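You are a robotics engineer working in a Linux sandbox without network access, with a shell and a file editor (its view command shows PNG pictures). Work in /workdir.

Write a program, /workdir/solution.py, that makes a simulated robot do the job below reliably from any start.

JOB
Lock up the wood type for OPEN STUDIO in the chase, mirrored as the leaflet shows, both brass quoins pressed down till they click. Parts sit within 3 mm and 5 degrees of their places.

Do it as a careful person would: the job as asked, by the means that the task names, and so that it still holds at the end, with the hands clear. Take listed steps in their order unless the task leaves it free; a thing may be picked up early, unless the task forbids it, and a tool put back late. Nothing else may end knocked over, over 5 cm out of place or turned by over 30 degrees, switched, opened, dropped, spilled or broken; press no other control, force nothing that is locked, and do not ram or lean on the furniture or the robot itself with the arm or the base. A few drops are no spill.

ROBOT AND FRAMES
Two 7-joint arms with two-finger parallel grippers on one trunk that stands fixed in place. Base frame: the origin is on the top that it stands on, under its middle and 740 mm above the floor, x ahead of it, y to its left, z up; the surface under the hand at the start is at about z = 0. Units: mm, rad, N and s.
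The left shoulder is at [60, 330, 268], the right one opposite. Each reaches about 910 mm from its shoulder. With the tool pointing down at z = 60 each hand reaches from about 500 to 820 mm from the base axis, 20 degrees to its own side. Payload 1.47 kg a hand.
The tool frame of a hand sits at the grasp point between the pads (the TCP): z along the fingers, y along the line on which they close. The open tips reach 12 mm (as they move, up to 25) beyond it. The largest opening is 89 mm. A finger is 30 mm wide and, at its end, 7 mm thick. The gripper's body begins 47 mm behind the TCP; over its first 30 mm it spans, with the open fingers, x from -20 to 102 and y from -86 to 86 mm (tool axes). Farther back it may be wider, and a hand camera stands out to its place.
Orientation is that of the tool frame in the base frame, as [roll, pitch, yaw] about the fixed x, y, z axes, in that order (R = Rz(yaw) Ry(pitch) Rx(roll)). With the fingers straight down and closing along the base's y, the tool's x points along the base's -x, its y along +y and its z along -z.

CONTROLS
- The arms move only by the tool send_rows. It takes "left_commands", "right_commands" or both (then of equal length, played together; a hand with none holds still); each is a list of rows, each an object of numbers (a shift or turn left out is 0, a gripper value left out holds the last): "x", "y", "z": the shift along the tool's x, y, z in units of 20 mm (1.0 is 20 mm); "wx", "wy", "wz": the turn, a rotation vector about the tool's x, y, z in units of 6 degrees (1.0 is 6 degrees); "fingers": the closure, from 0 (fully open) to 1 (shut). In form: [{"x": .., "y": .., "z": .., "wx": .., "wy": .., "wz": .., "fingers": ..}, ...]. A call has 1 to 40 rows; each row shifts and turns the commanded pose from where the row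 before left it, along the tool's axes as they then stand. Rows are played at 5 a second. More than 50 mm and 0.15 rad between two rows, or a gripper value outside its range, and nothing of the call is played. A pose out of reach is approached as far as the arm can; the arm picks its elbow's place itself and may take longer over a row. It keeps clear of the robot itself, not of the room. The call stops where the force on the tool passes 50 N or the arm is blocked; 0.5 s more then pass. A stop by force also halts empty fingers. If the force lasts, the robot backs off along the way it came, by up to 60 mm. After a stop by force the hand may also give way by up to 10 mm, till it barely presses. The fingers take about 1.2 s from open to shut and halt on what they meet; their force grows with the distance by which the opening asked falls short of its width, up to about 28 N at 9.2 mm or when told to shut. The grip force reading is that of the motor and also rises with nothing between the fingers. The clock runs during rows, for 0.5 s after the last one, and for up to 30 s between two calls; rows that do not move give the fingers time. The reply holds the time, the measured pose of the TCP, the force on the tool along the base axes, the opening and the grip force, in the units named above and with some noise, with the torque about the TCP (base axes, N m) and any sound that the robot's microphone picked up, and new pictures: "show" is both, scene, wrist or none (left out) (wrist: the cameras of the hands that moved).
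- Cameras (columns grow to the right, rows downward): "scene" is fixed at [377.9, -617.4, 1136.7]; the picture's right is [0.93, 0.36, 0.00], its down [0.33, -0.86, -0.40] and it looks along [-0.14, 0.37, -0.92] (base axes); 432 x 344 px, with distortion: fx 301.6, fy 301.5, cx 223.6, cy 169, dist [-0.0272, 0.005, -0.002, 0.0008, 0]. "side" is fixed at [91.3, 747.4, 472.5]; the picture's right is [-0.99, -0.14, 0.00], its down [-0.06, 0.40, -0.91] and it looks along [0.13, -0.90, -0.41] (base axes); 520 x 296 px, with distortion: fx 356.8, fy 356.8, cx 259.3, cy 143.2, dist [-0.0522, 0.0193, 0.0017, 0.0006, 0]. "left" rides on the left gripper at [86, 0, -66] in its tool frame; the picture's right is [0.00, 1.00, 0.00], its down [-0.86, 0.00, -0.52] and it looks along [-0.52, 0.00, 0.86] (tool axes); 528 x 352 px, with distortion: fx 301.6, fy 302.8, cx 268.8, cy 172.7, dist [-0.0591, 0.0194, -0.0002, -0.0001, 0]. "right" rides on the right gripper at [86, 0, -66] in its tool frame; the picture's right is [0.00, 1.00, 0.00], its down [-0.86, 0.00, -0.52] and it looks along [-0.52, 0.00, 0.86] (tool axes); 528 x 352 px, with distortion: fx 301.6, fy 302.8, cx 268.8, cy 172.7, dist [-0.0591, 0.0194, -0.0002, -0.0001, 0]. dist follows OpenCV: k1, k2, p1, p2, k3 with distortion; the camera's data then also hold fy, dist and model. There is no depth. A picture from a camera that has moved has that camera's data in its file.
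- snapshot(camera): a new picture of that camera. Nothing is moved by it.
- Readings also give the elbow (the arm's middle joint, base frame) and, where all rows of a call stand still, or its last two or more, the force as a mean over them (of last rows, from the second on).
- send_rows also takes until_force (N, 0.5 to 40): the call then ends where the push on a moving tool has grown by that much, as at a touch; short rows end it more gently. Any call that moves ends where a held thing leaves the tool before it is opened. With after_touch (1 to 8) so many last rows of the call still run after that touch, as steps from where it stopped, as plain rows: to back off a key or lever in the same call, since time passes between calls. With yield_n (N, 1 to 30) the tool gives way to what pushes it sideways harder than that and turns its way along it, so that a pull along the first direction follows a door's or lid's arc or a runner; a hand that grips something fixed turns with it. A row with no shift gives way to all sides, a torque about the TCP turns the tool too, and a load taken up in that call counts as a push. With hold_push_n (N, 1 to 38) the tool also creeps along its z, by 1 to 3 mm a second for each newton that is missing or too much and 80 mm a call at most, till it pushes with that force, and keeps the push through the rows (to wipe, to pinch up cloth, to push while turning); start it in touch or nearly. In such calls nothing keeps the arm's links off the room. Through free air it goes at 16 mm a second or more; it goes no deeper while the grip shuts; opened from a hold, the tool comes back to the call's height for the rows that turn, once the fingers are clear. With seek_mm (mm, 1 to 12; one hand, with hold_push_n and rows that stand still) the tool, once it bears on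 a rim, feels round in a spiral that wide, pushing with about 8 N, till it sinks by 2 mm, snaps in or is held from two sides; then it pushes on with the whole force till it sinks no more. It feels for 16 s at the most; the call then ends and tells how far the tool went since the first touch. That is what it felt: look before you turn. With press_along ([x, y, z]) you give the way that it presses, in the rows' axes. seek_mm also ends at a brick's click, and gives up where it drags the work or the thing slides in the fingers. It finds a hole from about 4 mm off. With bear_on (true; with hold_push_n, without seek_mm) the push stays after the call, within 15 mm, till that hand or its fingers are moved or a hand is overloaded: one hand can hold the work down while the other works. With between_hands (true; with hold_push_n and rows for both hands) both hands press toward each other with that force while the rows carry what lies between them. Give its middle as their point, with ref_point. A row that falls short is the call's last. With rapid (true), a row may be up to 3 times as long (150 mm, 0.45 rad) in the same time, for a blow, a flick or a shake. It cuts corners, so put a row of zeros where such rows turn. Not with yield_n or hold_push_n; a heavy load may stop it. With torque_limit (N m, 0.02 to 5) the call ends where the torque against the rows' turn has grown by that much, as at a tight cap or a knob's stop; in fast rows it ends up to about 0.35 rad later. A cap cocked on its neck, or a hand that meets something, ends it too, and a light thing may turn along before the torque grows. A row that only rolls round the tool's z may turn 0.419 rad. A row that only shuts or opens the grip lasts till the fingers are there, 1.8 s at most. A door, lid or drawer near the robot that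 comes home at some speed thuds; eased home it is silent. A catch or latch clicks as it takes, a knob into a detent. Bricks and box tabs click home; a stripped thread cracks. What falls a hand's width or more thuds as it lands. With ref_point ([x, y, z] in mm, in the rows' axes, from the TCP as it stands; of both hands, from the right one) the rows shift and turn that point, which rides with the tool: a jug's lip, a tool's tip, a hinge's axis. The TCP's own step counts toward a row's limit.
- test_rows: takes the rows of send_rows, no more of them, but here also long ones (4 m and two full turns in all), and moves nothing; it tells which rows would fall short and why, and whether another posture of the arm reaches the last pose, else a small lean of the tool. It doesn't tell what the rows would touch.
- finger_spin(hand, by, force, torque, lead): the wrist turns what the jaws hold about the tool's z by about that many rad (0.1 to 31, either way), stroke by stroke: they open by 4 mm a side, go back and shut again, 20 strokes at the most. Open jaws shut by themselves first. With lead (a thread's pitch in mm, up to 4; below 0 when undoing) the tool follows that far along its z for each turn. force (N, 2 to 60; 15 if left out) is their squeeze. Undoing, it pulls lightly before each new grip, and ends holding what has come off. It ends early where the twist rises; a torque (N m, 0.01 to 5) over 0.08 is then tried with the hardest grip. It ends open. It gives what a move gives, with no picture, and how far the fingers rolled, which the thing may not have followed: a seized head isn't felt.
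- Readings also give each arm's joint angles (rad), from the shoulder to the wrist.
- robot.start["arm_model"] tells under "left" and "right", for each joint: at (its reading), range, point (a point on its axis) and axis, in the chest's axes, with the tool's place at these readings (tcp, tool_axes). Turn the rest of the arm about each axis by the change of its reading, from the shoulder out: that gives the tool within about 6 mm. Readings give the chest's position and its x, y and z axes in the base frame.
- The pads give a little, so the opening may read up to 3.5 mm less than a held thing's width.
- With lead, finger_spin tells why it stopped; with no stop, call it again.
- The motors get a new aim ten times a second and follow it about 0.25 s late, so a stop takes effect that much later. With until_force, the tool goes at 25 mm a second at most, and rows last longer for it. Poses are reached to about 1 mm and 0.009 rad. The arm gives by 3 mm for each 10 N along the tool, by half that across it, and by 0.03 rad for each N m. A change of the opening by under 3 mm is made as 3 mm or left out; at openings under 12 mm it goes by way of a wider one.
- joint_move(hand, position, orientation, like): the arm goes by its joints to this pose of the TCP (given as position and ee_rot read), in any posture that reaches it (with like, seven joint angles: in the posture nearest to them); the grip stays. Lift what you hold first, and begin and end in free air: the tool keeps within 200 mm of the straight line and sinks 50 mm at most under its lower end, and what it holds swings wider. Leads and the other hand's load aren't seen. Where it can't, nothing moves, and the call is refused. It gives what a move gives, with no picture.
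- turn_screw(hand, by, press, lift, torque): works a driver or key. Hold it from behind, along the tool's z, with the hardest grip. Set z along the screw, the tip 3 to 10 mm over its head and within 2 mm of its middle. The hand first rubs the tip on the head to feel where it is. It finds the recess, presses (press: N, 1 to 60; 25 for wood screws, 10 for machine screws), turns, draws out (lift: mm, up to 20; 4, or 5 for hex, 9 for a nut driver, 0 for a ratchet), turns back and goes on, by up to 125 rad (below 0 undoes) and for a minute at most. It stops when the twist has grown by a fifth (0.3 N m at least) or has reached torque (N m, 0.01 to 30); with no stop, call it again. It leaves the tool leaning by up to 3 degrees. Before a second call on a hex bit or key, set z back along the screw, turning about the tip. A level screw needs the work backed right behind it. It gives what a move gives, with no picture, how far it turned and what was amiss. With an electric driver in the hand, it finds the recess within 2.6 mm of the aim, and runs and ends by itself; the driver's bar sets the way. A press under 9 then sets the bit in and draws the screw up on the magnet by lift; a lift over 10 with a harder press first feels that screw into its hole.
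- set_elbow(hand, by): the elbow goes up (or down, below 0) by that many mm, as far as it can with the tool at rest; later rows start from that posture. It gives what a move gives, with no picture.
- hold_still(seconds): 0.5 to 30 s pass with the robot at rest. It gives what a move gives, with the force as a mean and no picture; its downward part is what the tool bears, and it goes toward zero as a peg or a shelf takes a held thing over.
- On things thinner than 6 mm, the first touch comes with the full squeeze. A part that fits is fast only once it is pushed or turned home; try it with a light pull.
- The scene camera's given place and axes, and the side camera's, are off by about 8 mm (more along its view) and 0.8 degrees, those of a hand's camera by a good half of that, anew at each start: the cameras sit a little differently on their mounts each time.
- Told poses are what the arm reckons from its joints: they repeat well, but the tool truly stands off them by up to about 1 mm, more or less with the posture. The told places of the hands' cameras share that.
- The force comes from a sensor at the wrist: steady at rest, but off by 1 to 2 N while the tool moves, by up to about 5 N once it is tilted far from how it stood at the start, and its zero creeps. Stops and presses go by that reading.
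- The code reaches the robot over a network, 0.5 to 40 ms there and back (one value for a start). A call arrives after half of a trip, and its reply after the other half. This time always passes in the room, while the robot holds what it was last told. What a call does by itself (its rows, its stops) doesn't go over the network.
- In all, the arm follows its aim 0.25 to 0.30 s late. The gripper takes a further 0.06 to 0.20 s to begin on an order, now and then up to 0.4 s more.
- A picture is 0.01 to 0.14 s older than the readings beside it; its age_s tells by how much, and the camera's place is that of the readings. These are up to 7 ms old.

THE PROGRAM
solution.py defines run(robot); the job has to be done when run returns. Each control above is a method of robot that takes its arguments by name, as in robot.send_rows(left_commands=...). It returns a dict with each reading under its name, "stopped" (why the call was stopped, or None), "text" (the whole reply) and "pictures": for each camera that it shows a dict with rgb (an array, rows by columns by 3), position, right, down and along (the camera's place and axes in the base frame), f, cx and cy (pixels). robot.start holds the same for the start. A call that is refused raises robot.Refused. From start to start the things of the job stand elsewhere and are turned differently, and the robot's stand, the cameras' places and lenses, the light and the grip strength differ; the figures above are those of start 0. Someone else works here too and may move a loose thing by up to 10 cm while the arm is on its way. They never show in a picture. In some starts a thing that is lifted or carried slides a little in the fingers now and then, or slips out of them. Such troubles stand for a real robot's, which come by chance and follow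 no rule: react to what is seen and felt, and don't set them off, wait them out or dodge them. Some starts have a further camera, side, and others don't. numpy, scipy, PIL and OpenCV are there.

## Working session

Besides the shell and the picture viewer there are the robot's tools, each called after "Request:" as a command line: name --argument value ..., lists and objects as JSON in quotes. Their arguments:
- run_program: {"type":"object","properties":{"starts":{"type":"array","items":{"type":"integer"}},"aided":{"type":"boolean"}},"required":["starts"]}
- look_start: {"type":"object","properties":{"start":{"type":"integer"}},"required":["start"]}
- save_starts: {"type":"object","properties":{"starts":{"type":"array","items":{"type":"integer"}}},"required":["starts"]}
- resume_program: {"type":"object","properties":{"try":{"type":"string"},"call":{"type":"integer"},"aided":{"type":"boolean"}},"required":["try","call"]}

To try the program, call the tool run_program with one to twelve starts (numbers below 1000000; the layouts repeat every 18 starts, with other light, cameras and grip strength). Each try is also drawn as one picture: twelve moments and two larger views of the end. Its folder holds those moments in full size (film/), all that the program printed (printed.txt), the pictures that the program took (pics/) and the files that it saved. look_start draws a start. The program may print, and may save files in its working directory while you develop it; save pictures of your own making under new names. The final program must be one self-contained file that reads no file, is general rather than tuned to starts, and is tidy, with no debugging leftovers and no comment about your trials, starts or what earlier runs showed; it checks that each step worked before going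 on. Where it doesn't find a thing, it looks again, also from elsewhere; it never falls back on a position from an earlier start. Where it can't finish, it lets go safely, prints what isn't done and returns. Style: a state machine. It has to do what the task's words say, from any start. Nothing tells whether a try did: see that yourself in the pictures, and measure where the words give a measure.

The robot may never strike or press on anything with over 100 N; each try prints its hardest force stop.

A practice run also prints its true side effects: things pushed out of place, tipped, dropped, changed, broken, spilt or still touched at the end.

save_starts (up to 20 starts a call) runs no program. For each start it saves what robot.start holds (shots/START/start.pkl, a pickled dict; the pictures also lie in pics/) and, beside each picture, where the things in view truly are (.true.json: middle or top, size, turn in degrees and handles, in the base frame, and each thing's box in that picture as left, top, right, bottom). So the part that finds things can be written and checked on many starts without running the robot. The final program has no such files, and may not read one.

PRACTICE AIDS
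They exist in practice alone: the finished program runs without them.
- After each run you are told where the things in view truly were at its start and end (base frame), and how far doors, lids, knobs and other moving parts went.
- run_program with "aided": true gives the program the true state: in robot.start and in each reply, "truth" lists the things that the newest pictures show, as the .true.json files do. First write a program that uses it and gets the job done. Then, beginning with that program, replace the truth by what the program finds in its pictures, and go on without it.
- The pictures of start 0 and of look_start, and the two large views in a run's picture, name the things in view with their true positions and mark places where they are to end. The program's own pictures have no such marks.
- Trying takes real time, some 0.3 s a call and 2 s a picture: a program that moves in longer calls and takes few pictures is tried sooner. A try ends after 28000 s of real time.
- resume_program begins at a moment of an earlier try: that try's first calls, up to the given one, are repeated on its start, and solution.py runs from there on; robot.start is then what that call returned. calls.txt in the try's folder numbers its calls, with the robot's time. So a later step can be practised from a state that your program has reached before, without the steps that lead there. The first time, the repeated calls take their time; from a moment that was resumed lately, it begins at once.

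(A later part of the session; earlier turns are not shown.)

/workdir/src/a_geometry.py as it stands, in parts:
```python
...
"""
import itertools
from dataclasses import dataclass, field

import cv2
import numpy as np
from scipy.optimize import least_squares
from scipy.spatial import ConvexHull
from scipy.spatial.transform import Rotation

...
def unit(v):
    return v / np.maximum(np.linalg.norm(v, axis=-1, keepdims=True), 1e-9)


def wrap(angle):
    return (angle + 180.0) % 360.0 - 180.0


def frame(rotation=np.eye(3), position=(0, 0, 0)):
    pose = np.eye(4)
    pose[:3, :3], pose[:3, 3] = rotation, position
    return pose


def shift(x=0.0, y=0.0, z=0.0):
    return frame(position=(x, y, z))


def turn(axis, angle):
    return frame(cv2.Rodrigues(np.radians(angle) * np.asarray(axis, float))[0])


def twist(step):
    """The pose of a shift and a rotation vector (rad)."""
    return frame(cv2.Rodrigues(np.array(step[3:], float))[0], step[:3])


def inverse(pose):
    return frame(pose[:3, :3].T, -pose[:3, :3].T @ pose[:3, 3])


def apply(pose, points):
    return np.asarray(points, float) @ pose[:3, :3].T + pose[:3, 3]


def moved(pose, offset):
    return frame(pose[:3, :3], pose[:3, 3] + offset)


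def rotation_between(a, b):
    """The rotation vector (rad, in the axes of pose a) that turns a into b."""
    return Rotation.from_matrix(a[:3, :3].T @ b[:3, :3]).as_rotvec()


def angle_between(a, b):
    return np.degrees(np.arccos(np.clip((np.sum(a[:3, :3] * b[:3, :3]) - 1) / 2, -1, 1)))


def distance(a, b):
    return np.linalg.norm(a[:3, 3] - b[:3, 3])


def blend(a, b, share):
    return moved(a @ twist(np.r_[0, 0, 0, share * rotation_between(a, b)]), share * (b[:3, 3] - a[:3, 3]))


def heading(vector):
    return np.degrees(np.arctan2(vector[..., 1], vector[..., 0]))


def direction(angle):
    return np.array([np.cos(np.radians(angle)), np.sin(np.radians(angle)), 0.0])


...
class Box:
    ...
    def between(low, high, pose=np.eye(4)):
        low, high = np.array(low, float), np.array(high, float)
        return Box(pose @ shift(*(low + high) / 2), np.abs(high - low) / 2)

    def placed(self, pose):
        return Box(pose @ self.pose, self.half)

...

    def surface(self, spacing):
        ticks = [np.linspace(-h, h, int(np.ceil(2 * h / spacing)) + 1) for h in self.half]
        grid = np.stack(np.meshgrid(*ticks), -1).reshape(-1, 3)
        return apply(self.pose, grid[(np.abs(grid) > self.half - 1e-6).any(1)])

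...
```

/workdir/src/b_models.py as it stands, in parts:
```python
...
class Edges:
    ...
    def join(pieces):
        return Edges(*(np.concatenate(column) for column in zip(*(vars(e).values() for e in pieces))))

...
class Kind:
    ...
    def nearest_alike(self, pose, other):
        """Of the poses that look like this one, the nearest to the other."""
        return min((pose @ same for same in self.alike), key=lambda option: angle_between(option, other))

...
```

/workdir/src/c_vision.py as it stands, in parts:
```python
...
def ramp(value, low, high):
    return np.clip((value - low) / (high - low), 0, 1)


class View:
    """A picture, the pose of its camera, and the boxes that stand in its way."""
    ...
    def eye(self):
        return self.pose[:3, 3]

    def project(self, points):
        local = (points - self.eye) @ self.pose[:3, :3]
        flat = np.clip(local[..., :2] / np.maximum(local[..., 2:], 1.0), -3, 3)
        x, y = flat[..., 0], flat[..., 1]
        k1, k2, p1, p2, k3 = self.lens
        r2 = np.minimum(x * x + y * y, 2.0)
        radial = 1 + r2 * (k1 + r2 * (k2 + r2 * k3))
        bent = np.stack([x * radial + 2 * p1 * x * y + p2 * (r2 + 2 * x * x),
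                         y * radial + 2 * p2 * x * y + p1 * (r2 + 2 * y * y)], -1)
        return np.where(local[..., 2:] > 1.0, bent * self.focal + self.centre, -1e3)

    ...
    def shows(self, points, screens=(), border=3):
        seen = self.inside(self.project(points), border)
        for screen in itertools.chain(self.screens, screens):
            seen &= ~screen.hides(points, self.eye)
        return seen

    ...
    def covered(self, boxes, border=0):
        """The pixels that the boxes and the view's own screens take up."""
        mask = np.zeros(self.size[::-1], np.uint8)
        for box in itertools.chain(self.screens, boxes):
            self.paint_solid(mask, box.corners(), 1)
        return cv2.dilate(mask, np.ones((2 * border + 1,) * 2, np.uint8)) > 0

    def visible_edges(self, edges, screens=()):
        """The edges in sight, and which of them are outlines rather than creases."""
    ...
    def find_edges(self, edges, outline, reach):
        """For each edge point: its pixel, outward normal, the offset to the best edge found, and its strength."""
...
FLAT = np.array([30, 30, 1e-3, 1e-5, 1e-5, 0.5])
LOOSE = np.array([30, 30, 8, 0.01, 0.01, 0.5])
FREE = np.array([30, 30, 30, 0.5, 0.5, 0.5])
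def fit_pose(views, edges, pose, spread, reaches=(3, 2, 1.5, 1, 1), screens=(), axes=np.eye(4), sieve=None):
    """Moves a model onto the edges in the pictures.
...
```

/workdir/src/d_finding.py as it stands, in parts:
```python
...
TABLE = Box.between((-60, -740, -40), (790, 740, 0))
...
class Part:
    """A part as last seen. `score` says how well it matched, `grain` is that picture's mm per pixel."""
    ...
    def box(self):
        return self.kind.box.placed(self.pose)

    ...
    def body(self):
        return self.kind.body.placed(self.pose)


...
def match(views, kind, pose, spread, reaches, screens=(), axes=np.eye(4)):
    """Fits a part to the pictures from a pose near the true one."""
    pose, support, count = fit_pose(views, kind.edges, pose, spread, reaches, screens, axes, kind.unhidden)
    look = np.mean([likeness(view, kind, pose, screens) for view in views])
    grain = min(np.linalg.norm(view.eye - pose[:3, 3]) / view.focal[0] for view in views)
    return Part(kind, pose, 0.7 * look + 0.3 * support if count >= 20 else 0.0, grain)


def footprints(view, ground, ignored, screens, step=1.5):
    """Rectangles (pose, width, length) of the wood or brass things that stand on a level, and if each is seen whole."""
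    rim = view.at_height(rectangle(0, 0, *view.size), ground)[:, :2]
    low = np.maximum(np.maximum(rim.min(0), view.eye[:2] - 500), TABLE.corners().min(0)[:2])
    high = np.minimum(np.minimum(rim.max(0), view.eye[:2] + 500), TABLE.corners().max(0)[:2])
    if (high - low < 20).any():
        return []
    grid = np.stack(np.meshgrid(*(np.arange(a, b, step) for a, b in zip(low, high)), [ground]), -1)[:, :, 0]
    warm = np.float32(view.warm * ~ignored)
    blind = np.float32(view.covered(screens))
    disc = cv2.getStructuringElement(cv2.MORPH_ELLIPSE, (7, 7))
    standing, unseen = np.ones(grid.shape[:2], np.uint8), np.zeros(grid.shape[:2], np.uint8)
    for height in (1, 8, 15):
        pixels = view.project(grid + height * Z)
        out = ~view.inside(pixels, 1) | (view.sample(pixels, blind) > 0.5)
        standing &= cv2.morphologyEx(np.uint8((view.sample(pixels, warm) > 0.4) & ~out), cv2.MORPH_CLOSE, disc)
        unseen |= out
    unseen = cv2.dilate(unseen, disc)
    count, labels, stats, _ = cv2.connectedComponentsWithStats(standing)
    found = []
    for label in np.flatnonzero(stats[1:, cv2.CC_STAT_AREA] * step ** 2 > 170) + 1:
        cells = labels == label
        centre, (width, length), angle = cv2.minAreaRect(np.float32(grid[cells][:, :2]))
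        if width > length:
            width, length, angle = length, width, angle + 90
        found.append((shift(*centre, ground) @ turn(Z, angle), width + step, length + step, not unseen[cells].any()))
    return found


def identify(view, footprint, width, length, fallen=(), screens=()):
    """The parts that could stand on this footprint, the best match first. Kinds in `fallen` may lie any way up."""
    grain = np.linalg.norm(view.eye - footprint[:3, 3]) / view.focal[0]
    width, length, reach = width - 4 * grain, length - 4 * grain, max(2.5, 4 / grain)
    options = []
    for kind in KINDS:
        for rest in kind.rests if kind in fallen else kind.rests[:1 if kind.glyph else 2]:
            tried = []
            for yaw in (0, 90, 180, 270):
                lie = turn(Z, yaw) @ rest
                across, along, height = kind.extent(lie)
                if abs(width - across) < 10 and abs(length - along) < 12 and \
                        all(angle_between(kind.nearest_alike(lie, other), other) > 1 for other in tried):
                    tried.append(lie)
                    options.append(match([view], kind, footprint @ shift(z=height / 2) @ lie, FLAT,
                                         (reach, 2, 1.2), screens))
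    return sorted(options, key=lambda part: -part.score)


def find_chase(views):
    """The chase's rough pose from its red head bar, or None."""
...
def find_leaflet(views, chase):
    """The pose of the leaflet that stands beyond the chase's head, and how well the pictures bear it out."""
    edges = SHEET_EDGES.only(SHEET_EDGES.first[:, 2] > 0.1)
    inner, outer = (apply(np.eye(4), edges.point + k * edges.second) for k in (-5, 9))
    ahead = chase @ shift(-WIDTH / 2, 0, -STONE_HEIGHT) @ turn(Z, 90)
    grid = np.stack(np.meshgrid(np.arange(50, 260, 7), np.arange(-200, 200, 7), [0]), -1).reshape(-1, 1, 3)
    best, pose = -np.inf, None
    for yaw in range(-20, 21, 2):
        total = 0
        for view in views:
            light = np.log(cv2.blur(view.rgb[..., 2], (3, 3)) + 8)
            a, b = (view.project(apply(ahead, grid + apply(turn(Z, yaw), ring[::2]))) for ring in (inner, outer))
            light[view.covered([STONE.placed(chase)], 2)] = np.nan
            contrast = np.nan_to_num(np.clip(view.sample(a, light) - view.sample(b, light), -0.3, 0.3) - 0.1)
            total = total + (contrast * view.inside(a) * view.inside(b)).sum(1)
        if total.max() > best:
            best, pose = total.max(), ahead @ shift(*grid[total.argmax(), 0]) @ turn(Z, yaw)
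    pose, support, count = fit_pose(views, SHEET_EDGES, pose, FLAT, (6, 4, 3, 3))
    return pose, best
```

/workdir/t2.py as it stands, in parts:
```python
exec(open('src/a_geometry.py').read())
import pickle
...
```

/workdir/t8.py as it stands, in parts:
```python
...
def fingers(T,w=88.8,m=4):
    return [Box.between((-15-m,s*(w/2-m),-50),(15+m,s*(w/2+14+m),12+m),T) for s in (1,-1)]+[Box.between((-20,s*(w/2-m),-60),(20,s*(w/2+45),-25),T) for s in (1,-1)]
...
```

```bash
cd /workdir && python3 - <<'E'
import pickle,numpy as np
for s in (0,5,11):
    d=pickle.load(open(f'shots/{s}/start.pkl','rb'))
    if s==0: print(list(d)); print(d['arm_model']['left']); print({k:v for k,v in d['pictures']['left'].items() if k!='rgb'})
for s in range(18):
    d=pickle.load(open(f'shots/{s}/start.pkl','rb'))
    print(s,np.round(np.degrees(d['left_joint angles'])),np.round(np.degrees(d['right_joint angles'])))
E
grep -n "fall short\|in reach" -r runs/*/printed.txt | cut -c1-400 | sort -u -k4 | head -8; head -c 1200 runs/006_start0/calls.txt
```

```text
['stopped', 'text', 'clock', 'left_position', 'left_ee_rot', 'left_contact_force', 'left_moment', 'left_width', 'left_grasp_force', 'left_joint angles', 'left_elbow', 'right_position', 'right_ee_rot', 'right_contact_force', 'right_moment', 'right_width', 'right_grasp_force', 'right_joint angles', 'right_elbow', 'chest position', 'chest axes', 'pictures', 'arm_model']
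{'at': [0.76952, 0.08081, 0.09652, 1.69995, -0.00733, 1.36014, -2.27399], 'range': [[-3.05433, 3.05433], [-2.02458, 2.05949], [-3.05433, 3.05433], [-0.05236, 3.15905], [-3.05433, 3.05433], [-1.65806, 3.10669], [-3.05433, 3.05433]], 'point': [[60.0, 330.0, 0.0], [60.0, 330.0, 0.0], [77.0, 313.5, 292.1], [110.9, 273.7, 287.9], [338.5, 6.3, 292.4], [338.5, 6.3, 292.4], [387.7, -51.8, 195.5]], 'axis': [[0.0, 0.0, -1.0], [0.6958, 0.7183, 0.0], [-0.058, 0.0562, -0.9967], [0.7615, 0.6481, -0.0078], [-0.6327, 0.746, 0.208], [0.7626, 0.6469, -0.0006], [-0.0003, 0.0013, 1.0]], 'slides': [False, False, False, False, False, False, False], 'tcp': [387.7, -52.0, 45.7], 'tool_axes': [[-1.0, -0.0003, -0.0003], [-0.0003, 1.0, -0.0013], [0.0003, -0.0013, -1.0]]}
{'position': array([300.9, -51.8, 380.2]), 'right': array([ 2.0e-04,  1.0e+00, -1.9e-03]), 'down': array([8.561e-01, 8.000e-04, 5.168e-01]), 'along': array([ 0.5168, -0.0018, -0.8561]), 'f': 301.6, 'cx': 268.8, 'cy': 172.7, 'fy': 302.8, 'dist': array([-0.0591,  0.0194, -0.0002, -0.0001,  0.    ]), 'model': 'radial', 'age_s': 0.064}
0 [  44.    5.    6.   97.   -0.   78. -130.] [-88. -15.  -1. 122.  -0.  73.  91.]
1 [  46.  -12.   -7.  120.   -1.   72. -140.] [-59. -29.  39. 128.  19.  76. 152.]
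2 [  80.  -60.  -39.  126.  -34.  105. -133.] [  26.   -3.    5.  112.    0.   71. -149.]
3 [  44.    4.    5.   98.   -0.   78. -131.] [-57. -20.  20. 122.   7.  76. 141.]
4 [  37.  -23.  -16.  122.   -6.   80. -156.] [  49.  -17.  -11.  117.   -3.   79. -141.]
5 [  56.  -23.  -41.  128.  -16.   70. -158.] [  23.    2.    5.  111.    0.   67. -152.]
6 [-44. -25.  14. 119.   6.  85. 148.] [  37.   14.    6.   81.   -1.   85. -136.]
7 [  40.   17.    5.   92.   -1.   72. -134.] [-60. -30.  29. 128.  14.  79. 143.]
8 [  34.   11.    8.   85.   -1.   83. -138.] [-68. -24.  35. 122.  14.  78. 142.]
9 [  27.   -6.    2.  118.    0.   68. -151.] [  71.  -48.  -42.  132.  -30.   87. -139.]
10 [  61.  -22.  -22.  119.   -8.   82. -138.] [  63.  -32.  -25.  122.  -13.   88. -138.]
11 [  14.   10.   23.   84.   -4.   87. -143.] [-65. -16.  44. 118.  12.  74. 155.]
12 [-81. -23.  56. 112.  19.  82. 149.] [  -0.   15.   33.   95.   -8.   73. -145.]
13 [-50. -27.  19. 130.   9.  76. 145.] [  29.   10.   12.   96.   -2.   74. -138.]
14 [-59. -17.  35. 128.  10.  67. 151.] [  27.    9.   13.   99.   -2.   72. -139.]
15 [  39.  -15.  -14.  124.   -4.   70. -153.] [  80.  -31.  -49.  126.  -23.   76. -139.]
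16 [-43. -23.   8. 119.   3.  84. 144.] [  48.    7.    3.   92.   -1.   81. -129.]
17 [  61.  -24.  -23.  122.   -9.   81. -138.] [  76.  -39.  -45.  128.  -27.   83. -138.]
runs/003_start0/printed.txt:65:{'stopped': None, 'text': 'left hand would fall short: row 1 (row 1: the arm is stretched; short by 413.0 mm and 0.0 rad; no clear posture reaches the last pose from here)', 'left hand would fall short': 'row 1 (row 1: the arm is stretched; short by 413.0 mm and 0.0 rad; no clear posture reaches the last pose from here)', 'truth': [{'name': 'star block', 'centre': [3
runs/006_start0/printed.txt:3:220 180 0 every row is in reach
runs/006_start0/printed.txt:46:730 90 left hand would fall short: row 1 (row 1: the arm is stretched; short by 8.0 mm and 0.0 rad; no clear posture reaches the last pose from here; it does with the tool turned by [0.0, -0.262, 0.0] rad about the base axes)
runs/005_start0/printed.txt:67:every row is in reach
runs/006_start0/printed.txt:15:170 180 0 left hand would fall short: row 2 (row 2: joint 4 at its end (1 is at the shoulder); short by 12.0 mm and 0.0 rad; another posture of the arm reaches the last pose)
runs/006_start0/printed.txt:19:155 180 0 left hand would fall short: row 2 (row 2: joint 4 at its end (1 is at the shoulder); short by 22.0 mm and 0.0 rad; another posture of the arm reaches the last pose)
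runs/006_start0/printed.txt:21:155 30 0 left hand would fall short: row 2 (row 2: joint 4 at its end (1 is at the shoulder); short by 22.0 mm and 0.0 rad; no clear posture reaches the last pose from here; it does with the tool turned by [-0.14, 0.227, 0.0] rad about the base axes)
runs/006_start0/printed.txt:20:155 90 0 left hand would fall short: row 2 (row 2: joint 4 at its end (1 is at the shoulder); short by 22.0 mm and 0.0 rad; no clear posture reaches the last pose from here; it does with the tool turned by [-0.192, 0.192, 0.0] rad about the base axes)
1 6.4 s send_rows
2 6.4 s test_rows
3 6.4 s test_rows
4 6.4 s test_rows
5 6.4 s test_rows
6 6.4 s test_rows
7 6.4 s test_rows
8 6.4 s test_rows
9 6.4 s test_rows
10 6.4 s test_rows
11 6.4 s test_rows
12 6.4 s test_rows
13 6.5 s test_rows
14 6.5 s test_rows
15 6.5 s test_rows
16 6.5 s test_rows
17 6.5 s test_rows
18 6.5 s test_rows
19 6.5 s test_rows
20 6.5 s test_rows
21 6.5 s test_rows
22 6.5 s test_rows
23 6.5 s test_rows
24 6.5 s test_rows
25 6.5 s test_rows
26 6.5 s test_rows
27 6.5 s test_rows
28 6.5 s test_rows
29 6.5 s test_rows
30 6.5 s test_rows
31 6.6 s test_rows
32 6.6 s test_rows
33 6.6 s test_rows
34 6.6 s test_rows
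35 6.6 s test_rows
36 6.6 s test_rows
37 6.6 s test_rows
38 6.6 s test_rows
39 6.6 s test_rows
40 6.6 s test_rows
41 6.6 s test_rows
42 6.6 s test_rows
43 6.6 s test_rows
44 6.6 s test_rows
45 6.7 s test_rows
46 10.8 s send_rows
47 18.9 s send_rows
48 26.2 s send_rows
49 31.6 s send_rows
50 37.9 s send_rows
51 40.4 s hold_still
52 43.1 s send_rows
53 45.6 s hold_still
54 48.3 s send_rows
55 50.8 s hold_still
56 53.5 s send_rows
57 58.2 s send_rows
58 59.1 s send_rows
59 63.1 s send_rows
60 64.0 s send_rows
61 64.9 s send_rows
62 69.1 s send_rows
63 69.8 s s
```

```bash
cd /workdir && python3 - <<'E'
s=open('src/a_geometry.py').read()
s=s.replace('''    def surface(self, spacing):''','''    def bounds(self):
        extent = np.abs(self.pose[:3, :3]) @ self.half
        return self.pose[:3, 3] - extent, self.pose[:3, 3] + extent

    def surface(self, spacing):''')
s+='''

class Column(Box):
    """An upright cylinder that stands on the table."""

    def __init__(self, foot, radius, height):
        super().__init__(shift(foot[0], foot[1], height / 2), np.array([radius, radius, height / 2]))

    def gap(self, points):
        local = points - self.pose[:3, 3]
        return np.maximum(np.linalg.norm(local[..., :2], axis=-1) - self.half[0], np.abs(local[..., 2]) - self.half[2])


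def clearance(points, obstacles, enough=25.0):
    """The least gap between the points and the obstacles, up to `enough`."""
    points = points.reshape(-1, 3)
    low, high, least = points.min(0), points.max(0), enough
    for obstacle in obstacles:
        start, end = obstacle.bounds()
        if (start - least < high).all() and (end + least > low).all():
            near = points[((points > start - abs(least)) & (points < end + abs(least))).all(1)]
            least = min(least, obstacle.gap(near).min(initial=enough))
    return least
'''
s=s.replace("import itertools\nfrom dataclasses import dataclass, field\n","import itertools\nfrom dataclasses import dataclass, field\nfrom functools import lru_cache\n").replace("from scipy.spatial import ConvexHull\n","")
s=s.replace('''    return np.asarray(points, float) @ pose[:3, :3].T + pose[:3, 3]''','''    """The points as a pose, or each of several poses, places them."""
    points = np.asarray(points, float)
    if pose.ndim == 3:
        return points @ pose[:, :3, :3].transpose(0, 2, 1) + pose[:, None, :3, 3]
    return points @ pose[:3, :3].T + pose[:3, 3]''')
open('src/a_geometry.py','w').write(s+'\n')
E
cat > src/e_arm.py <<'E'
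# ------------------------------------------------------------------------------------ the arms

OPEN = 88.8
FINGER_HALF_WIDTH, PLATE, RIB = 15.0, 6.7, 13.3
DOWN = turn(Y, 180)
CAMERA = shift(86.5, 0, -66.5) @ turn(Z, 90) @ turn(X, -31.13)
ROW_SHIFT, ROW_TURN, ROWS_PER_CALL = 45.0, 0.14, 40
UPPER_ARM, FOREARM = np.array([52.5, 293.0]), np.array([-77.5, 342.6])
WRIST_BACK, WRIST_ASIDE, ARM_RADIUS = 247.0, 76.0, 55.0


class Trouble(Exception):
    """A step did not go as planned."""


def tip_reach(opening):
    """How far the fingertips stand beyond the TCP."""
    return np.sqrt(55 ** 2 - (opening / 2 - 9) ** 2) - 30.04


def finger_boxes(opening):
    tip, boxes = tip_reach(opening), []
    for side in (1, -1):
        inner = side * opening / 2
        boxes += [Box.between((-FINGER_HALF_WIDTH, inner, tip - 42), (FINGER_HALF_WIDTH, inner + side * PLATE, tip)),
                  Box.between((-9, inner, tip - 44), (9, inner + side * RIB, tip - 8))]
    return boxes


def palm_boxes(opening):
    links = [Box.between((-18, side * opening / 2, -90), (18, side * (opening / 2 + 42), tip_reach(opening) - 44))
             for side in (1, -1)]
    return links + [Box.between((-20, -55, -77), (20, 55, -47)), Box.between((-38, -55, -160), (38, 55, -77)),
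                    Box.between((20, -25, -95), (102, 25, -47))]


@lru_cache(maxsize=None)
def hand_points(opening, fine):
    return np.concatenate([box.surface(4 if fine else 15) for box in finger_boxes(opening)] +
                          [box.surface(12 if fine else 30) for box in palm_boxes(opening)])


def pointing(yaw, lean=0.0):
    """The tool pointing down; at yaw 0 its camera is toward the robot, and a lean above 0 raises the camera."""
    return turn(Z, yaw) @ DOWN @ turn(Y, lean)


def solve_arm(shoulder, poses):
    """The elbow-up posture for each tool pose.

    Returns the joint angles (as of a right arm), points along the arm, and the margin to what it can't do.
    """
    poses = np.reshape(poses, (-1, 4, 4))
    along, closing = poses[:, :3, 2], poses[:, :3, 1]
    hub = poses[:, :3, 3] - WRIST_BACK * along - shoulder
    upper, fore = np.linalg.norm(UPPER_ARM), np.linalg.norm(FOREARM)
    aside = unit(hub * (1, 1, 0))
    for _ in range(14):
        wrist = hub - WRIST_ASIDE * aside
        out, span = unit(wrist * (1, 1, 0)), np.linalg.norm(wrist, axis=1)
        radius = (wrist * out).sum(1)
        slope = np.arctan2(radius, wrist[:, 2])
        rise = slope - np.arccos(np.clip((upper ** 2 + span ** 2 - fore ** 2) / (2 * upper * span), -1, 1))
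        fall = slope + np.arccos(np.clip((fore ** 2 + span ** 2 - upper ** 2) / (2 * fore * span), -1, 1))
        pitch = fall - np.arctan2(*FOREARM)
        axis = np.sin(pitch)[:, None] * out + np.cos(pitch)[:, None] * Z
        hinge = unit(np.cross(axis, along))
        unsettled = np.linalg.norm(np.cross(hinge, -along) - aside, axis=1)
        aside = unit(0.4 * aside + np.cross(hinge, -along))
    across, second = np.cross(Z, out), rise - np.arctan2(*UPPER_ARM)
    joints = np.degrees(np.stack([
        np.arctan2(out[:, 1], out[:, 0]), second, 0 * second, pitch - second,
        np.arctan2(-(hinge * np.cross(across, axis)).sum(1), (hinge * across).sum(1)),
        np.arccos(np.clip((axis * along).sum(1), -1, 1)),
        np.arctan2(-(closing * aside).sum(1), -(closing * hinge).sum(1))], 1))
    margin = np.min([(632 - span) / 3, (radius - 100) / 2, 150 - np.abs(joints[:, 0]), 177 - joints[:, 3],
                     110 - np.abs(joints[:, 4]), joints[:, 5] - 22, 160 - joints[:, 5], 163 - np.abs(joints[:, 6]),
                     60 - 2000 * unsettled], 0)
    elbow = upper * (np.sin(rise)[:, None] * out + np.cos(rise)[:, None] * Z)
    points = [hub + 70 * along, hub, wrist] + [wrist + share * (elbow - wrist) for share in (0.2, 0.4, 0.6, 0.8, 1)]
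    return joints, shoulder + np.stack(points, 1), margin


def yaw_and_lean(pose):
    """Splits a tool's orientation into a yaw and the rotation vector of its lean, which turns with that yaw."""
    upright = Rotation.from_matrix((pose @ DOWN)[:3, :3])
    yaw = 2 * np.degrees(np.arctan2(*upright.as_quat()[2:]))
    return yaw, (Rotation.from_euler('z', -yaw, degrees=True) * upright).as_rotvec()


def line(start, goal, step):
    """Poses along the straight way, no more than `step` apart."""
    count = int(np.ceil(max(distance(start, goal) / step, np.radians(angle_between(start, goal)) / ROW_TURN, 1e-3)))
    return [blend(start, goal, (k + 1) / count) for k in range(count)]


def rows_along(start, path):
    rows = []
    for before, pose in zip([start, *path], path):
        step = np.r_[(inverse(before) @ pose)[:3, 3] / 20, np.degrees(rotation_between(before, pose)) / 6]
        rows.append(dict(zip(('x', 'y', 'z', 'wx', 'wy', 'wz'), map(float, step))))
    return rows


class Hand:
    """One arm with its gripper and camera."""

    def __init__(self, robot, name):
        self.robot, self.name = robot, name
        self.side = 1 if name == 'left' else -1
        self.shoulder = np.add(robot.start['chest position'], robot.start['arm_model'][name]['point'][1])
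        self.mount = CAMERA
        self.offset = np.zeros(3)   # from the told TCP to the true one, as the chase shows it
        self.load = None            # the part held, with its pose in the tool's frame
        self.parked = False
        self.read(robot.start)
        self.aim = self.told

    def read(self, reply):
        self.reply = reply
        self.told = frame(Rotation.from_euler('xyz', reply[f'{self.name}_ee_rot']).as_matrix(),
                          reply[f'{self.name}_position'])
        self.width = float(np.clip(reply[f'{self.name}_width'], 0, OPEN))
        self.joints = np.degrees(reply[f'{self.name}_joint angles']) * np.resize([-self.side, 1], 7)

    @property
    def pose(self):
        return moved(self.told, self.offset)

    @property
    def target(self):
        """The commanded pose, from which the next row starts."""
        return moved(self.aim, self.offset)

    def margin(self, poses):
        return solve_arm(self.shoulder, poses)[2]

    def wind(self, poses):
        """How far the last joint stands turned at each pose."""
        return solve_arm(self.shoulder, poses)[0][:, 6]

    def sweep(self, start, vias, goal, wind=None):
        """Poses, a row apart, from start to goal by way of some points, with the wrist turning within its range."""
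        stops = np.array([start[:3, 3], *vias, goal[:3, 3]])
        lengths = np.r_[0, np.cumsum(np.linalg.norm(np.diff(stops, axis=0), axis=1) + 1e-3)]
        share = np.linspace(0, 1, 301)
        points = np.stack([np.interp(share * lengths[-1], lengths, column) for column in stops.T], 1)
        bearing = np.unwrap(heading(points - self.shoulder), period=360)
        winds = self.wind([start, goal])
        ends = []
        for pose, at, wound in zip((start, goal), bearing[[0, -1]], (winds[0] if wind is None else wind, winds[1])):
            yaw, lean = yaw_and_lean(pose)
            ends.append(np.r_[180 - wound + wrap(yaw - at - 180 + wound), lean])
        mixed = ends[0] + share[:, None] * (ends[1] - ends[0])
        turns = Rotation.from_euler('z', (bearing + mixed[:, 0])[:, None], degrees=True) * Rotation.from_rotvec(mixed[:, 1:])
        effort = np.r_[0, np.cumsum(np.maximum((turns[:-1].inv() * turns[1:]).magnitude() / ROW_TURN,
                                               np.linalg.norm(np.diff(points, axis=0), axis=1) / ROW_SHIFT) + 1e-9)]
        count = int(np.ceil(effort[-1] * 1.06))
        chosen = np.abs(effort - effort[-1] * np.arange(1, count + 1)[:, None] / count).argmin(1)
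        return [frame(rotation, point) @ DOWN for rotation, point in zip(turns[chosen].as_matrix(), points[chosen])]

    def would_reach(self, path):
        """Asks the robot whether it can follow the path."""
        every = int(np.ceil(len(path) / ROWS_PER_CALL))
        rows = rows_along(self.target, path[::-1][::every][::-1])
        return 'fall short' not in self.robot.test_rows(**{f'{self.name}_commands': rows})['text']

    def follow(self, path, opening=None, **options):
        """Plays a path, one pose a row, and tells whether it got to the end."""
        self.parked = False
        for first in range(0, len(path), ROWS_PER_CALL):
            piece = path[first:first + ROWS_PER_CALL]
            rows = rows_along(self.target, piece)
            if opening is not None:
                rows[0]['fingers'] = float(np.clip(1 - opening / OPEN, 0, 1))
            if first + ROWS_PER_CALL < len(path):
                settings = {name: value for name, value in options.items() if name != 'show'}
            else:
                settings = options
            self.read(self.robot.send_rows(**{f'{self.name}_commands': rows}, **settings))
            planned = moved(piece[-1], -self.offset)
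            if self.reply['stopped'] or distance(planned, self.told) > 12 or angle_between(planned, self.told) > 4 \
                    or any('out of reach' in name for name in self.reply):
                self.aim = self.told
                return False
            self.aim = blend(planned, self.told, min(1.0, 0.25 + distance(planned, self.aim) / 200))
        return True

    def move(self, goal, step=ROW_SHIFT, **options):
        if not self.follow(line(self.target, goal, step), **options):
            raise Trouble(f'the {self.name} hand stopped on its way: {self.reply["stopped"] or "out of reach"}')

    def feel(self, goal, force, slow=4.0, step=0.5):
        """Moves straight toward the goal, creeping over the last stretch, and tells whether it met something."""
        start = self.target
        brake = blend(start, goal, max(0.0, 1 - slow / max(distance(start, goal), 1e-3)))
        return not self.follow(line(start, brake, 5) + line(brake, goal, step), until_force=force)

    def grip(self, opening):
        self.follow([self.target], opening)

    def picture(self):
        """A new picture from the hand's camera, with the fingers marked as in the way."""
        if self.name not in (self.reply.get('pictures') or {}) or self.reply is self.robot.start:
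            self.follow([self.target], show='wrist')
        view = self.view_of(self.reply['pictures'][self.name])
        self.reply = dict(self.reply, pictures={})
        return view

    def view_of(self, picture):
        opening = self.width + (2 if self.load else 0)
        boxes = finger_boxes(opening) + palm_boxes(opening)[:2]
        return View(picture, self.pose @ self.mount, [box.placed(self.pose) for box in boxes])

    def straighten(self):
        """Brings the elbow back over the arm if it has swung aside or the wrist has flipped."""
        if max(abs(self.joints[2]), abs(self.joints[4])) > 25:
            like = np.radians(solve_arm(self.shoulder, self.told)[0][0] * np.resize([-self.side, 1], 7))
            try:
                self.read(self.robot.joint_move(
                    hand=self.name, position=self.told[:3, 3].tolist(), like=like.tolist(),
                    orientation=Rotation.from_matrix(self.told[:3, :3]).as_euler('xyz').tolist()))
                self.aim = self.told
            except self.robot.Refused:
                print(f'the {self.name} arm keeps its posture')

E
cat > t10.py <<'E'
for f in ('a_geometry','b_models','c_vision','d_finding','e_arm'): exec(open(f'src/{f}.py').read())
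import pickle,time,types
np.set_printoptions(precision=1,suppress=True,linewidth=170)
for s in (0,3,8):
    r=types.SimpleNamespace(start=pickle.load(open(f'shots/{s}/start.pkl','rb')))
    for n in ('left','right'):
        h=Hand(r,n);j,p,m=solve_arm(h.shoulder,h.pose);print(h.joints,j[0],m,p[0,-1],r.start[n+'_elbow'])
        v=View(r.start['pictures'][n]);print('   cam',(inverse(v.pose)@h.pose@CAMERA)[:3,3],angle_between(v.pose,h.pose@CAMERA))
t=time.time();P=h.sweep(h.pose,[np.array([300,-300,100.])],shift(300,-600,100)@pointing(100,20));print(time.time()-t,len(P))
print(np.array([list(r.values()) for r in rows_along(h.pose,P)]).__abs__().max(0),h.wind(P),h.margin(P),distance(P[-1],shift(300,-600,100)),angle_between(P[-1],pointing(100,20)))
print(len(hand_points(50,True)),len(hand_points(50,False)),pointing(0,20))
E
python3 t10.py
```

```text
[-44.1   4.6  -5.5  97.4   0.4  77.9 130.3] [-49.3   4.6   0.   97.4  -0.1  78.  130.6] [32.4] [109.3 272.3 555.9] [111.1, 274.0, 555.9]
   cam [-0.2  0.3  0.1] 0.05191142271223723
[-88.  -15.2  -0.8 122.2  -0.3  72.9  91.4] [-88.9 -15.2  -0.  122.3  -0.1  72.9  91.3] [50.9] [  59.4 -304.   564.5] [57.9, -303.9, 564.9]
   cam [1.4 0.3 0.2] 0.06959864375942901
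[-43.9   3.7  -5.   98.1   0.3  78.3 131.1] [-48.6   3.6   0.   98.1  -0.   78.3 131.4] [31.6] [107.  276.6 556.9] [108.0, 278.0, 557.0]
   cam [-0.4  0.2  0.2] 0.06074744962993271
[-56.7 -19.8  20.3 122.4   6.9  76.4 140.8] [-32.9 -18.4  -0.  122.4   0.   76.  147.2] [15.8] [  24.  -306.8  562.4] [46.0, -276.1, 560.1]
   cam [0.2 0.9 0.7] 0.022316476290717306
[-34.4  11.4  -7.8  85.5   1.5  83.2 137.8] [-41.   11.3   0.   85.4  -0.1  83.2 138.9] [24.1] [142.2 258.4 545.1] [146.1, 262.8, 545.0]
   cam [-0.  -0.2 -1. ] 0.11871132002614485
[-68.2 -23.6  35.1 121.9  13.6  78.1 141.8] [-25.7 -18.7  -0.  122.3  -0.   76.4 154.3] [8.7] [  20.1 -310.8  562.5] [58.9, -246.0, 554.0]
   cam [-1.5 -0.4 -0.5] 0.17219498908310646
0.0037834644317626953 20
[2.1 1.  1.  0.2 0.2 1.3] [149.  144.3 139.7 135.7 131.5 127.8 124.3 121.3 118.4 115.6 113.1 110.9 108.  102.4  96.3  90.4  83.9  77.3  70.8  63.3] [14.  18.7 23.3 27.3 31.5 28.4 24.6 21.2 17.9 14.7 11.6  8.9  6.4  5.2  4.9  5.4  6.8  8.3  2.9 -2.8] 0.0 0.0
1850 296 [[-0.9  0.  -0.3  0. ]
 [ 0.   1.   0.   0. ]
 [ 0.3  0.  -0.9  0. ]
 [ 0.   0.   0.   1. ]]
```

```bash
cd /workdir && python3 - <<'E'
s=open('src/d_finding.py').read()
s=s.replace("    grain = np.linalg.norm(view.eye - footprint[:3, 3]) / view.focal[0]\n    width, length, reach = width - 4 * grain, length - 4 * grain, max(2.5, 4 / grain)\n","    reach = max(2.5, 4 / view.grain(footprint[:3, 3]))\n")
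s=s.replace("    grain = min(np.linalg.norm(view.eye - pose[:3, 3]) / view.focal[0] for view in views)\n","    grain = min(view.grain(pose[:3, 3]) for view in views)\n")
s=s.replace("        found.append((shift(*centre, ground) @ turn(Z, angle), width + step, length + step, not unseen[cells].any()))","        halo = 4 * view.grain(np.array([*centre, ground])) - step\n        found.append((shift(*centre, ground) @ turn(Z, angle), width - halo, length - halo, not unseen[cells].any()))")
s=s.replace("    inner, outer = (apply(np.eye(4), edges.point + k * edges.second) for k in (-5, 9))","    inner, outer = (edges.point[::2] + k * edges.second[::2] for k in (-5, 9))").replace("ring[::2]))) for ring","ring))) for ring")
s=s.replace('''    best, pose = -np.inf, None
    for yaw in range(-20, 21, 2):
        total = 0
        for view in views:
            light = np.log(cv2.blur(view.rgb[..., 2], (3, 3)) + 8)
''','''    lights = [np.where(view.covered([STONE.placed(chase)], 2), np.nan, np.log(cv2.blur(view.rgb[..., 2], (3, 3)) + 8))
              for view in views]
    best, pose = -np.inf, None
    for yaw in range(-20, 21, 2):
        total = 0
        for view, light in zip(views, lights):
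''').replace("            light[view.covered([STONE.placed(chase)], 2)] = np.nan\n","")
s=s.replace('''    pose, support, count = fit_pose(views, SHEET_EDGES, pose, FLAT, (6, 4, 3, 3))
    return pose, best
''','''    return fit_pose(views, SHEET_EDGES, pose, FLAT, (6, 4, 3, 3))[0] if best > 2 else None


def calibrate(shots, chase):
    """A hand camera's pose on its tool and the chase's pose, from (view, tool pose) pairs that show the chase."""
    sightings = []
    for view, tool in shots:
        guess = find_chase([view])
        guess = chase if guess is None else guess
        walls = [box.placed(guess) for box in WALLS + LUGS]
        pose = fit_pose([view], CHASE_EDGES, guess, LOOSE, (6, 4, 3, 2))[0]
        for reaches in (3, 2, 1.5), (1.5, 1, 1):
            pose, support, count = fit_pose([view], CHASE_EDGES, pose, FREE, reaches, walls)
            walls = [box.placed(pose) for box in WALLS + LUGS]
        edges, outline = view.visible_edges(CHASE_EDGES.placed(pose), walls)
        pixel, normal, offset, strength = view.find_edges(edges, outline, 1.5)
        good = (strength > 0.4) & (np.abs(offset) < 1.2)
        if support > 0.5 and good.sum() > 80:
            sightings.append((view, tool, apply(inverse(pose), edges.point[good]), normal[good],
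                              (pixel + normal * offset[:, None])[good]))
    if len(sightings) < 3:
        return None

    def unpack(x):
        return CAMERA @ twist(x[:6]), chase @ twist([x[6], x[7], 0, 0, 0, x[8]])

    def misfit(x):
        mount, pose = unpack(x)
        slack = x[9:].reshape(-1, 3)
        errors = [x[:3] / 8, x[3:6] / 0.015, x[9:] / 0.25]
        for (view, tool, points, normal, pixel), own in zip(sightings, slack):
            view.pose = moved(tool, own) @ mount
            errors.append(((view.project(apply(pose, points)) - pixel) * normal).sum(1) / 0.7)
        return np.concatenate(errors)

    return unpack(least_squares(misfit, np.zeros(9 + 3 * len(sightings)), loss='soft_l1', x_scale='jac').x)
''').replace("The pose of the leaflet that stands beyond the chase's head, and how well the pictures bear it out.","The pose of the leaflet that stands beyond the chase's head, or None.")
open('src/d_finding.py','w').write(s)
s=open('src/c_vision.py').read()
s=s.replace('''    def project(self, points):''','''    def grain(self, point):
        """The size of a pixel at that point."""
        return np.linalg.norm(point - self.eye, axis=-1) / self.focal[0]

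    def project(self, points):''')
open('src/c_vision.py','w').write(s)
E
cat > src/f_bench.py <<'E'
# ------------------------------------------------------------------------------------ what lies where

ROWS = (('star', 'O', 'P', 'E', 'N', 'star'), ('S', 'T', 'U', 'D', 'I', 'O'))
SURE, LIKELY, UNLIKE = 0.8, 0.7, 0.5    # scores of a match


@dataclass(eq=False)
class Slot:
    """A place in the forme. Its part goes home `toward` what it bears on and `along` that into the corner."""
    kind: Kind
    pose: np.ndarray
    toward: np.ndarray
    along: np.ndarray
    part: Part = None
    locked: bool = False
    pushes: int = 0
    tries: int = 0

    @property
    def is_quoin(self):
        return self.kind.stuff == 'brass'


def forme():
    """The leaflet's steps in their order; each row reads from right to left."""
    slots, y = [], 0.0
    for names, spacer in zip(ROWS, (REGLET, LONG_BAR)):
        x = 0.0
        for name in names:
            width = BLOCKS[name].size[0]
            slots.append(Slot(BLOCKS[name], shift(x - width / 2, y - BLOCK_LENGTH / 2, BLOCK_HEIGHT / 2), Y, X))
            x -= width
        thickness, _, height = spacer.size
        slots.append(Slot(spacer, shift(x / 2, y - BLOCK_LENGTH - thickness / 2, height / 2) @ turn(Z, 90), Y, X))
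        y -= BLOCK_LENGTH + thickness
    thickness, length, height = SHORT_BAR.size
    slots.append(Slot(SHORT_BAR, shift(x - thickness / 2, -length / 2, height / 2), X, Y))
    height = LONG_QUOIN.size[2]
    slots.append(Slot(LONG_QUOIN, shift(x / 2, (y - DEPTH) / 2, height / 2) @ turn(Z, 90), Y, X))
    slots.append(Slot(SHORT_QUOIN, shift((x - thickness - WIDTH) / 2, -length / 2, height / 2), X, Y))
    return slots


class Bench:
    """All that is known about the table and the things on it."""

    def __init__(self, hands):
        self.chase = self.leaflet = None
        self.slots = forme()
        self.loose = []
        self.leads = []         # places where something showed that could not be made out
        self.fallen = set()     # kinds that may lie any way up
        self.stands = [Column((0, 0), 72, 1200)]
        for hand in hands:
            self.stands += [Column(hand.shoulder, 64, 25), Column(hand.shoulder, 50, 320)]
        low, high = TABLE.bounds()
        self.cells = np.stack(np.meshgrid(np.arange(low[0] + 20, high[0], 30), np.arange(low[1] + 20, high[1], 30), [10]),
                              -1).reshape(-1, 3)
        self.seen = np.zeros(len(self.cells), bool)
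        self.curiosity = np.ones(len(self.cells))

    def place_of(self, slot):
        return self.chase @ slot.pose

    def outward(self, way):
        """A direction in the chase as the base frame has it."""
        return self.chase[:3, :3] @ way

    def error(self, slot):
        """The offset (chase axes) and the turn by which a slot's part stands off its place."""
        place = self.place_of(slot)
        pose = slot.kind.nearest_alike(slot.part.pose, place)
        return (pose - place)[:3, 3] @ self.chase[:3, :3], angle_between(pose, place)

    def parts(self):
        return self.loose + [slot.part for slot in self.slots if slot.part]

    def tall_things(self):
        stand = Box.between((-8, -SHEET_WIDTH / 2 - 8, -300), (SHEET_LENGTH + 8, SHEET_WIDTH / 2 + 8, 6), SHEET_PLANE)
        return self.stands + ([] if self.leaflet is None else [stand.placed(self.leaflet)])

    def ironwork(self):
        return [] if self.chase is None else [box.placed(self.chase) for box in WALLS + LUGS + [STONE]]

    def screens(self, without=None):
        """What may hide a part from a camera."""
        sheet = [] if self.leaflet is None else [SHEET.placed(self.leaflet)]
        posts = [Box(stand.pose, stand.half * (0.8, 0.8, 1)) for stand in self.stands]
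        iron = [Box(box.pose, box.half - 0.3) for box in self.ironwork()]
        return sheet + posts + iron + [part.body for part in self.parts() if part is not without]

    def obstacles(self, without=None):
        ground = Box(TABLE.pose, TABLE.half + (900, 900, 0))
        return [ground] + self.tall_things() + self.ironwork() + [p.box for p in self.parts() if p is not without]

    def align(self, hand, view, extra=()):
        """Corrects the hand's own idea of where it is by the chase in its picture."""
        screens = [box.placed(self.chase) for box in WALLS + LUGS] + [part.body for part in self.parts()] + list(extra)
        spread = np.array([1.0, 1.0, 1e-3, 1e-5, 1e-5, 1e-5])
        pose, support, count = fit_pose([view], CHASE_EDGES, self.chase, spread, (3, 2, 1.5, 1), screens)
        if support > 0.5 and count > 50 and view.grain(apply(pose, CHASE_MIDDLE)) < 1.0:
            change = (self.chase - pose)[:3, 3]
            hand.offset = hand.offset + change
            view.pose = moved(view.pose, change)
            view.screens = [box.placed(shift(*change)) for box in view.screens]

    def track(self, view, part, closely):
        """Follows a known part into a new picture. Returns None where too little of it is in sight."""
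        screens = self.screens(without=part)
        top = part.kind.core[apply(part.pose, part.kind.core)[:, 2] > part.middle[2] + 2]
        if view.shows(apply(part.pose, top), screens).mean() < 0.6 or view.grain(part.middle) > 1.9:
            return None
        reach = max(2.0, (1.5 + 2 * part.grain) / view.grain(part.middle))
        fits = [match([view], part.kind, part.pose, FLAT, (reach, 0.6 * reach, 1.5, 1), screens)]
        if closely and fits[0].score < SURE:
            for dx, dy in itertools.product((-4, 0, 4), repeat=2):
                fits.append(match([view], part.kind, shift(dx, dy) @ part.pose, FLAT, (reach, reach, 2, 1.5, 1), screens))
        return max(fits, key=lambda fit: fit.score)

    def observe(self, view, focus=None):
        """Brings the loose parts up to date from a picture. The part in focus is made out anew."""
        for part in list(self.loose):
            fit = self.track(view, part, part is focus)
            if fit is None:
                continue
            if fit.score > UNLIKE and (part is focus or fit.grain < 0.8 * part.grain):
                width, length, height = fit.kind.extent(turn(Z, -yaw_of(fit.pose)) @ fit.pose)
                footprint = shift(*fit.middle - Z * height / 2) @ turn(Z, yaw_of(fit.pose))
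                rivals = identify(view, footprint, width, length, self.fallen, self.screens(without=part))
                fit = max([fit] + rivals, key=lambda option: option.score)
            if fit.score < (LIKELY if part is focus else UNLIKE):
                self.lose(part)
            elif part is focus or fit.score > LIKELY and (fit.grain < part.grain or distance(fit.pose, part.pose) > 4):
                vars(part).update(vars(fit))
        self.discover(view, 0.0)
        self.leads = [lead for lead in self.leads if all(part.box.gap(lead) > 8 for part in self.parts())]
        corners = self.cells[:, None] + 35 * np.array([X, Y, -X, -Y])
        clear = view.shows(self.cells, self.screens()[:6]) & view.shows(corners).all(1)
        self.seen |= clear & (view.grain(self.cells) < 1.6)

    def discover(self, view, ground):
        """Adds the parts on a level that nothing known accounts for."""
        screens = self.screens()
        blocking = screens[:len(screens) - len(self.parts())]
        for footprint, width, length, whole in footprints(view, ground, view.covered(screens, 3), blocking):
            if view.grain(footprint[:3, 3]) > 1.9 or width < 6 or length > 260:
                continue
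            options = identify(view, footprint, width, length, self.fallen, screens)
            if options and options[0].score > (LIKELY if whole else SURE):
                self.loose.append(options[0])
            elif all(np.linalg.norm(lead - footprint[:3, 3]) > 40 for lead in self.leads):
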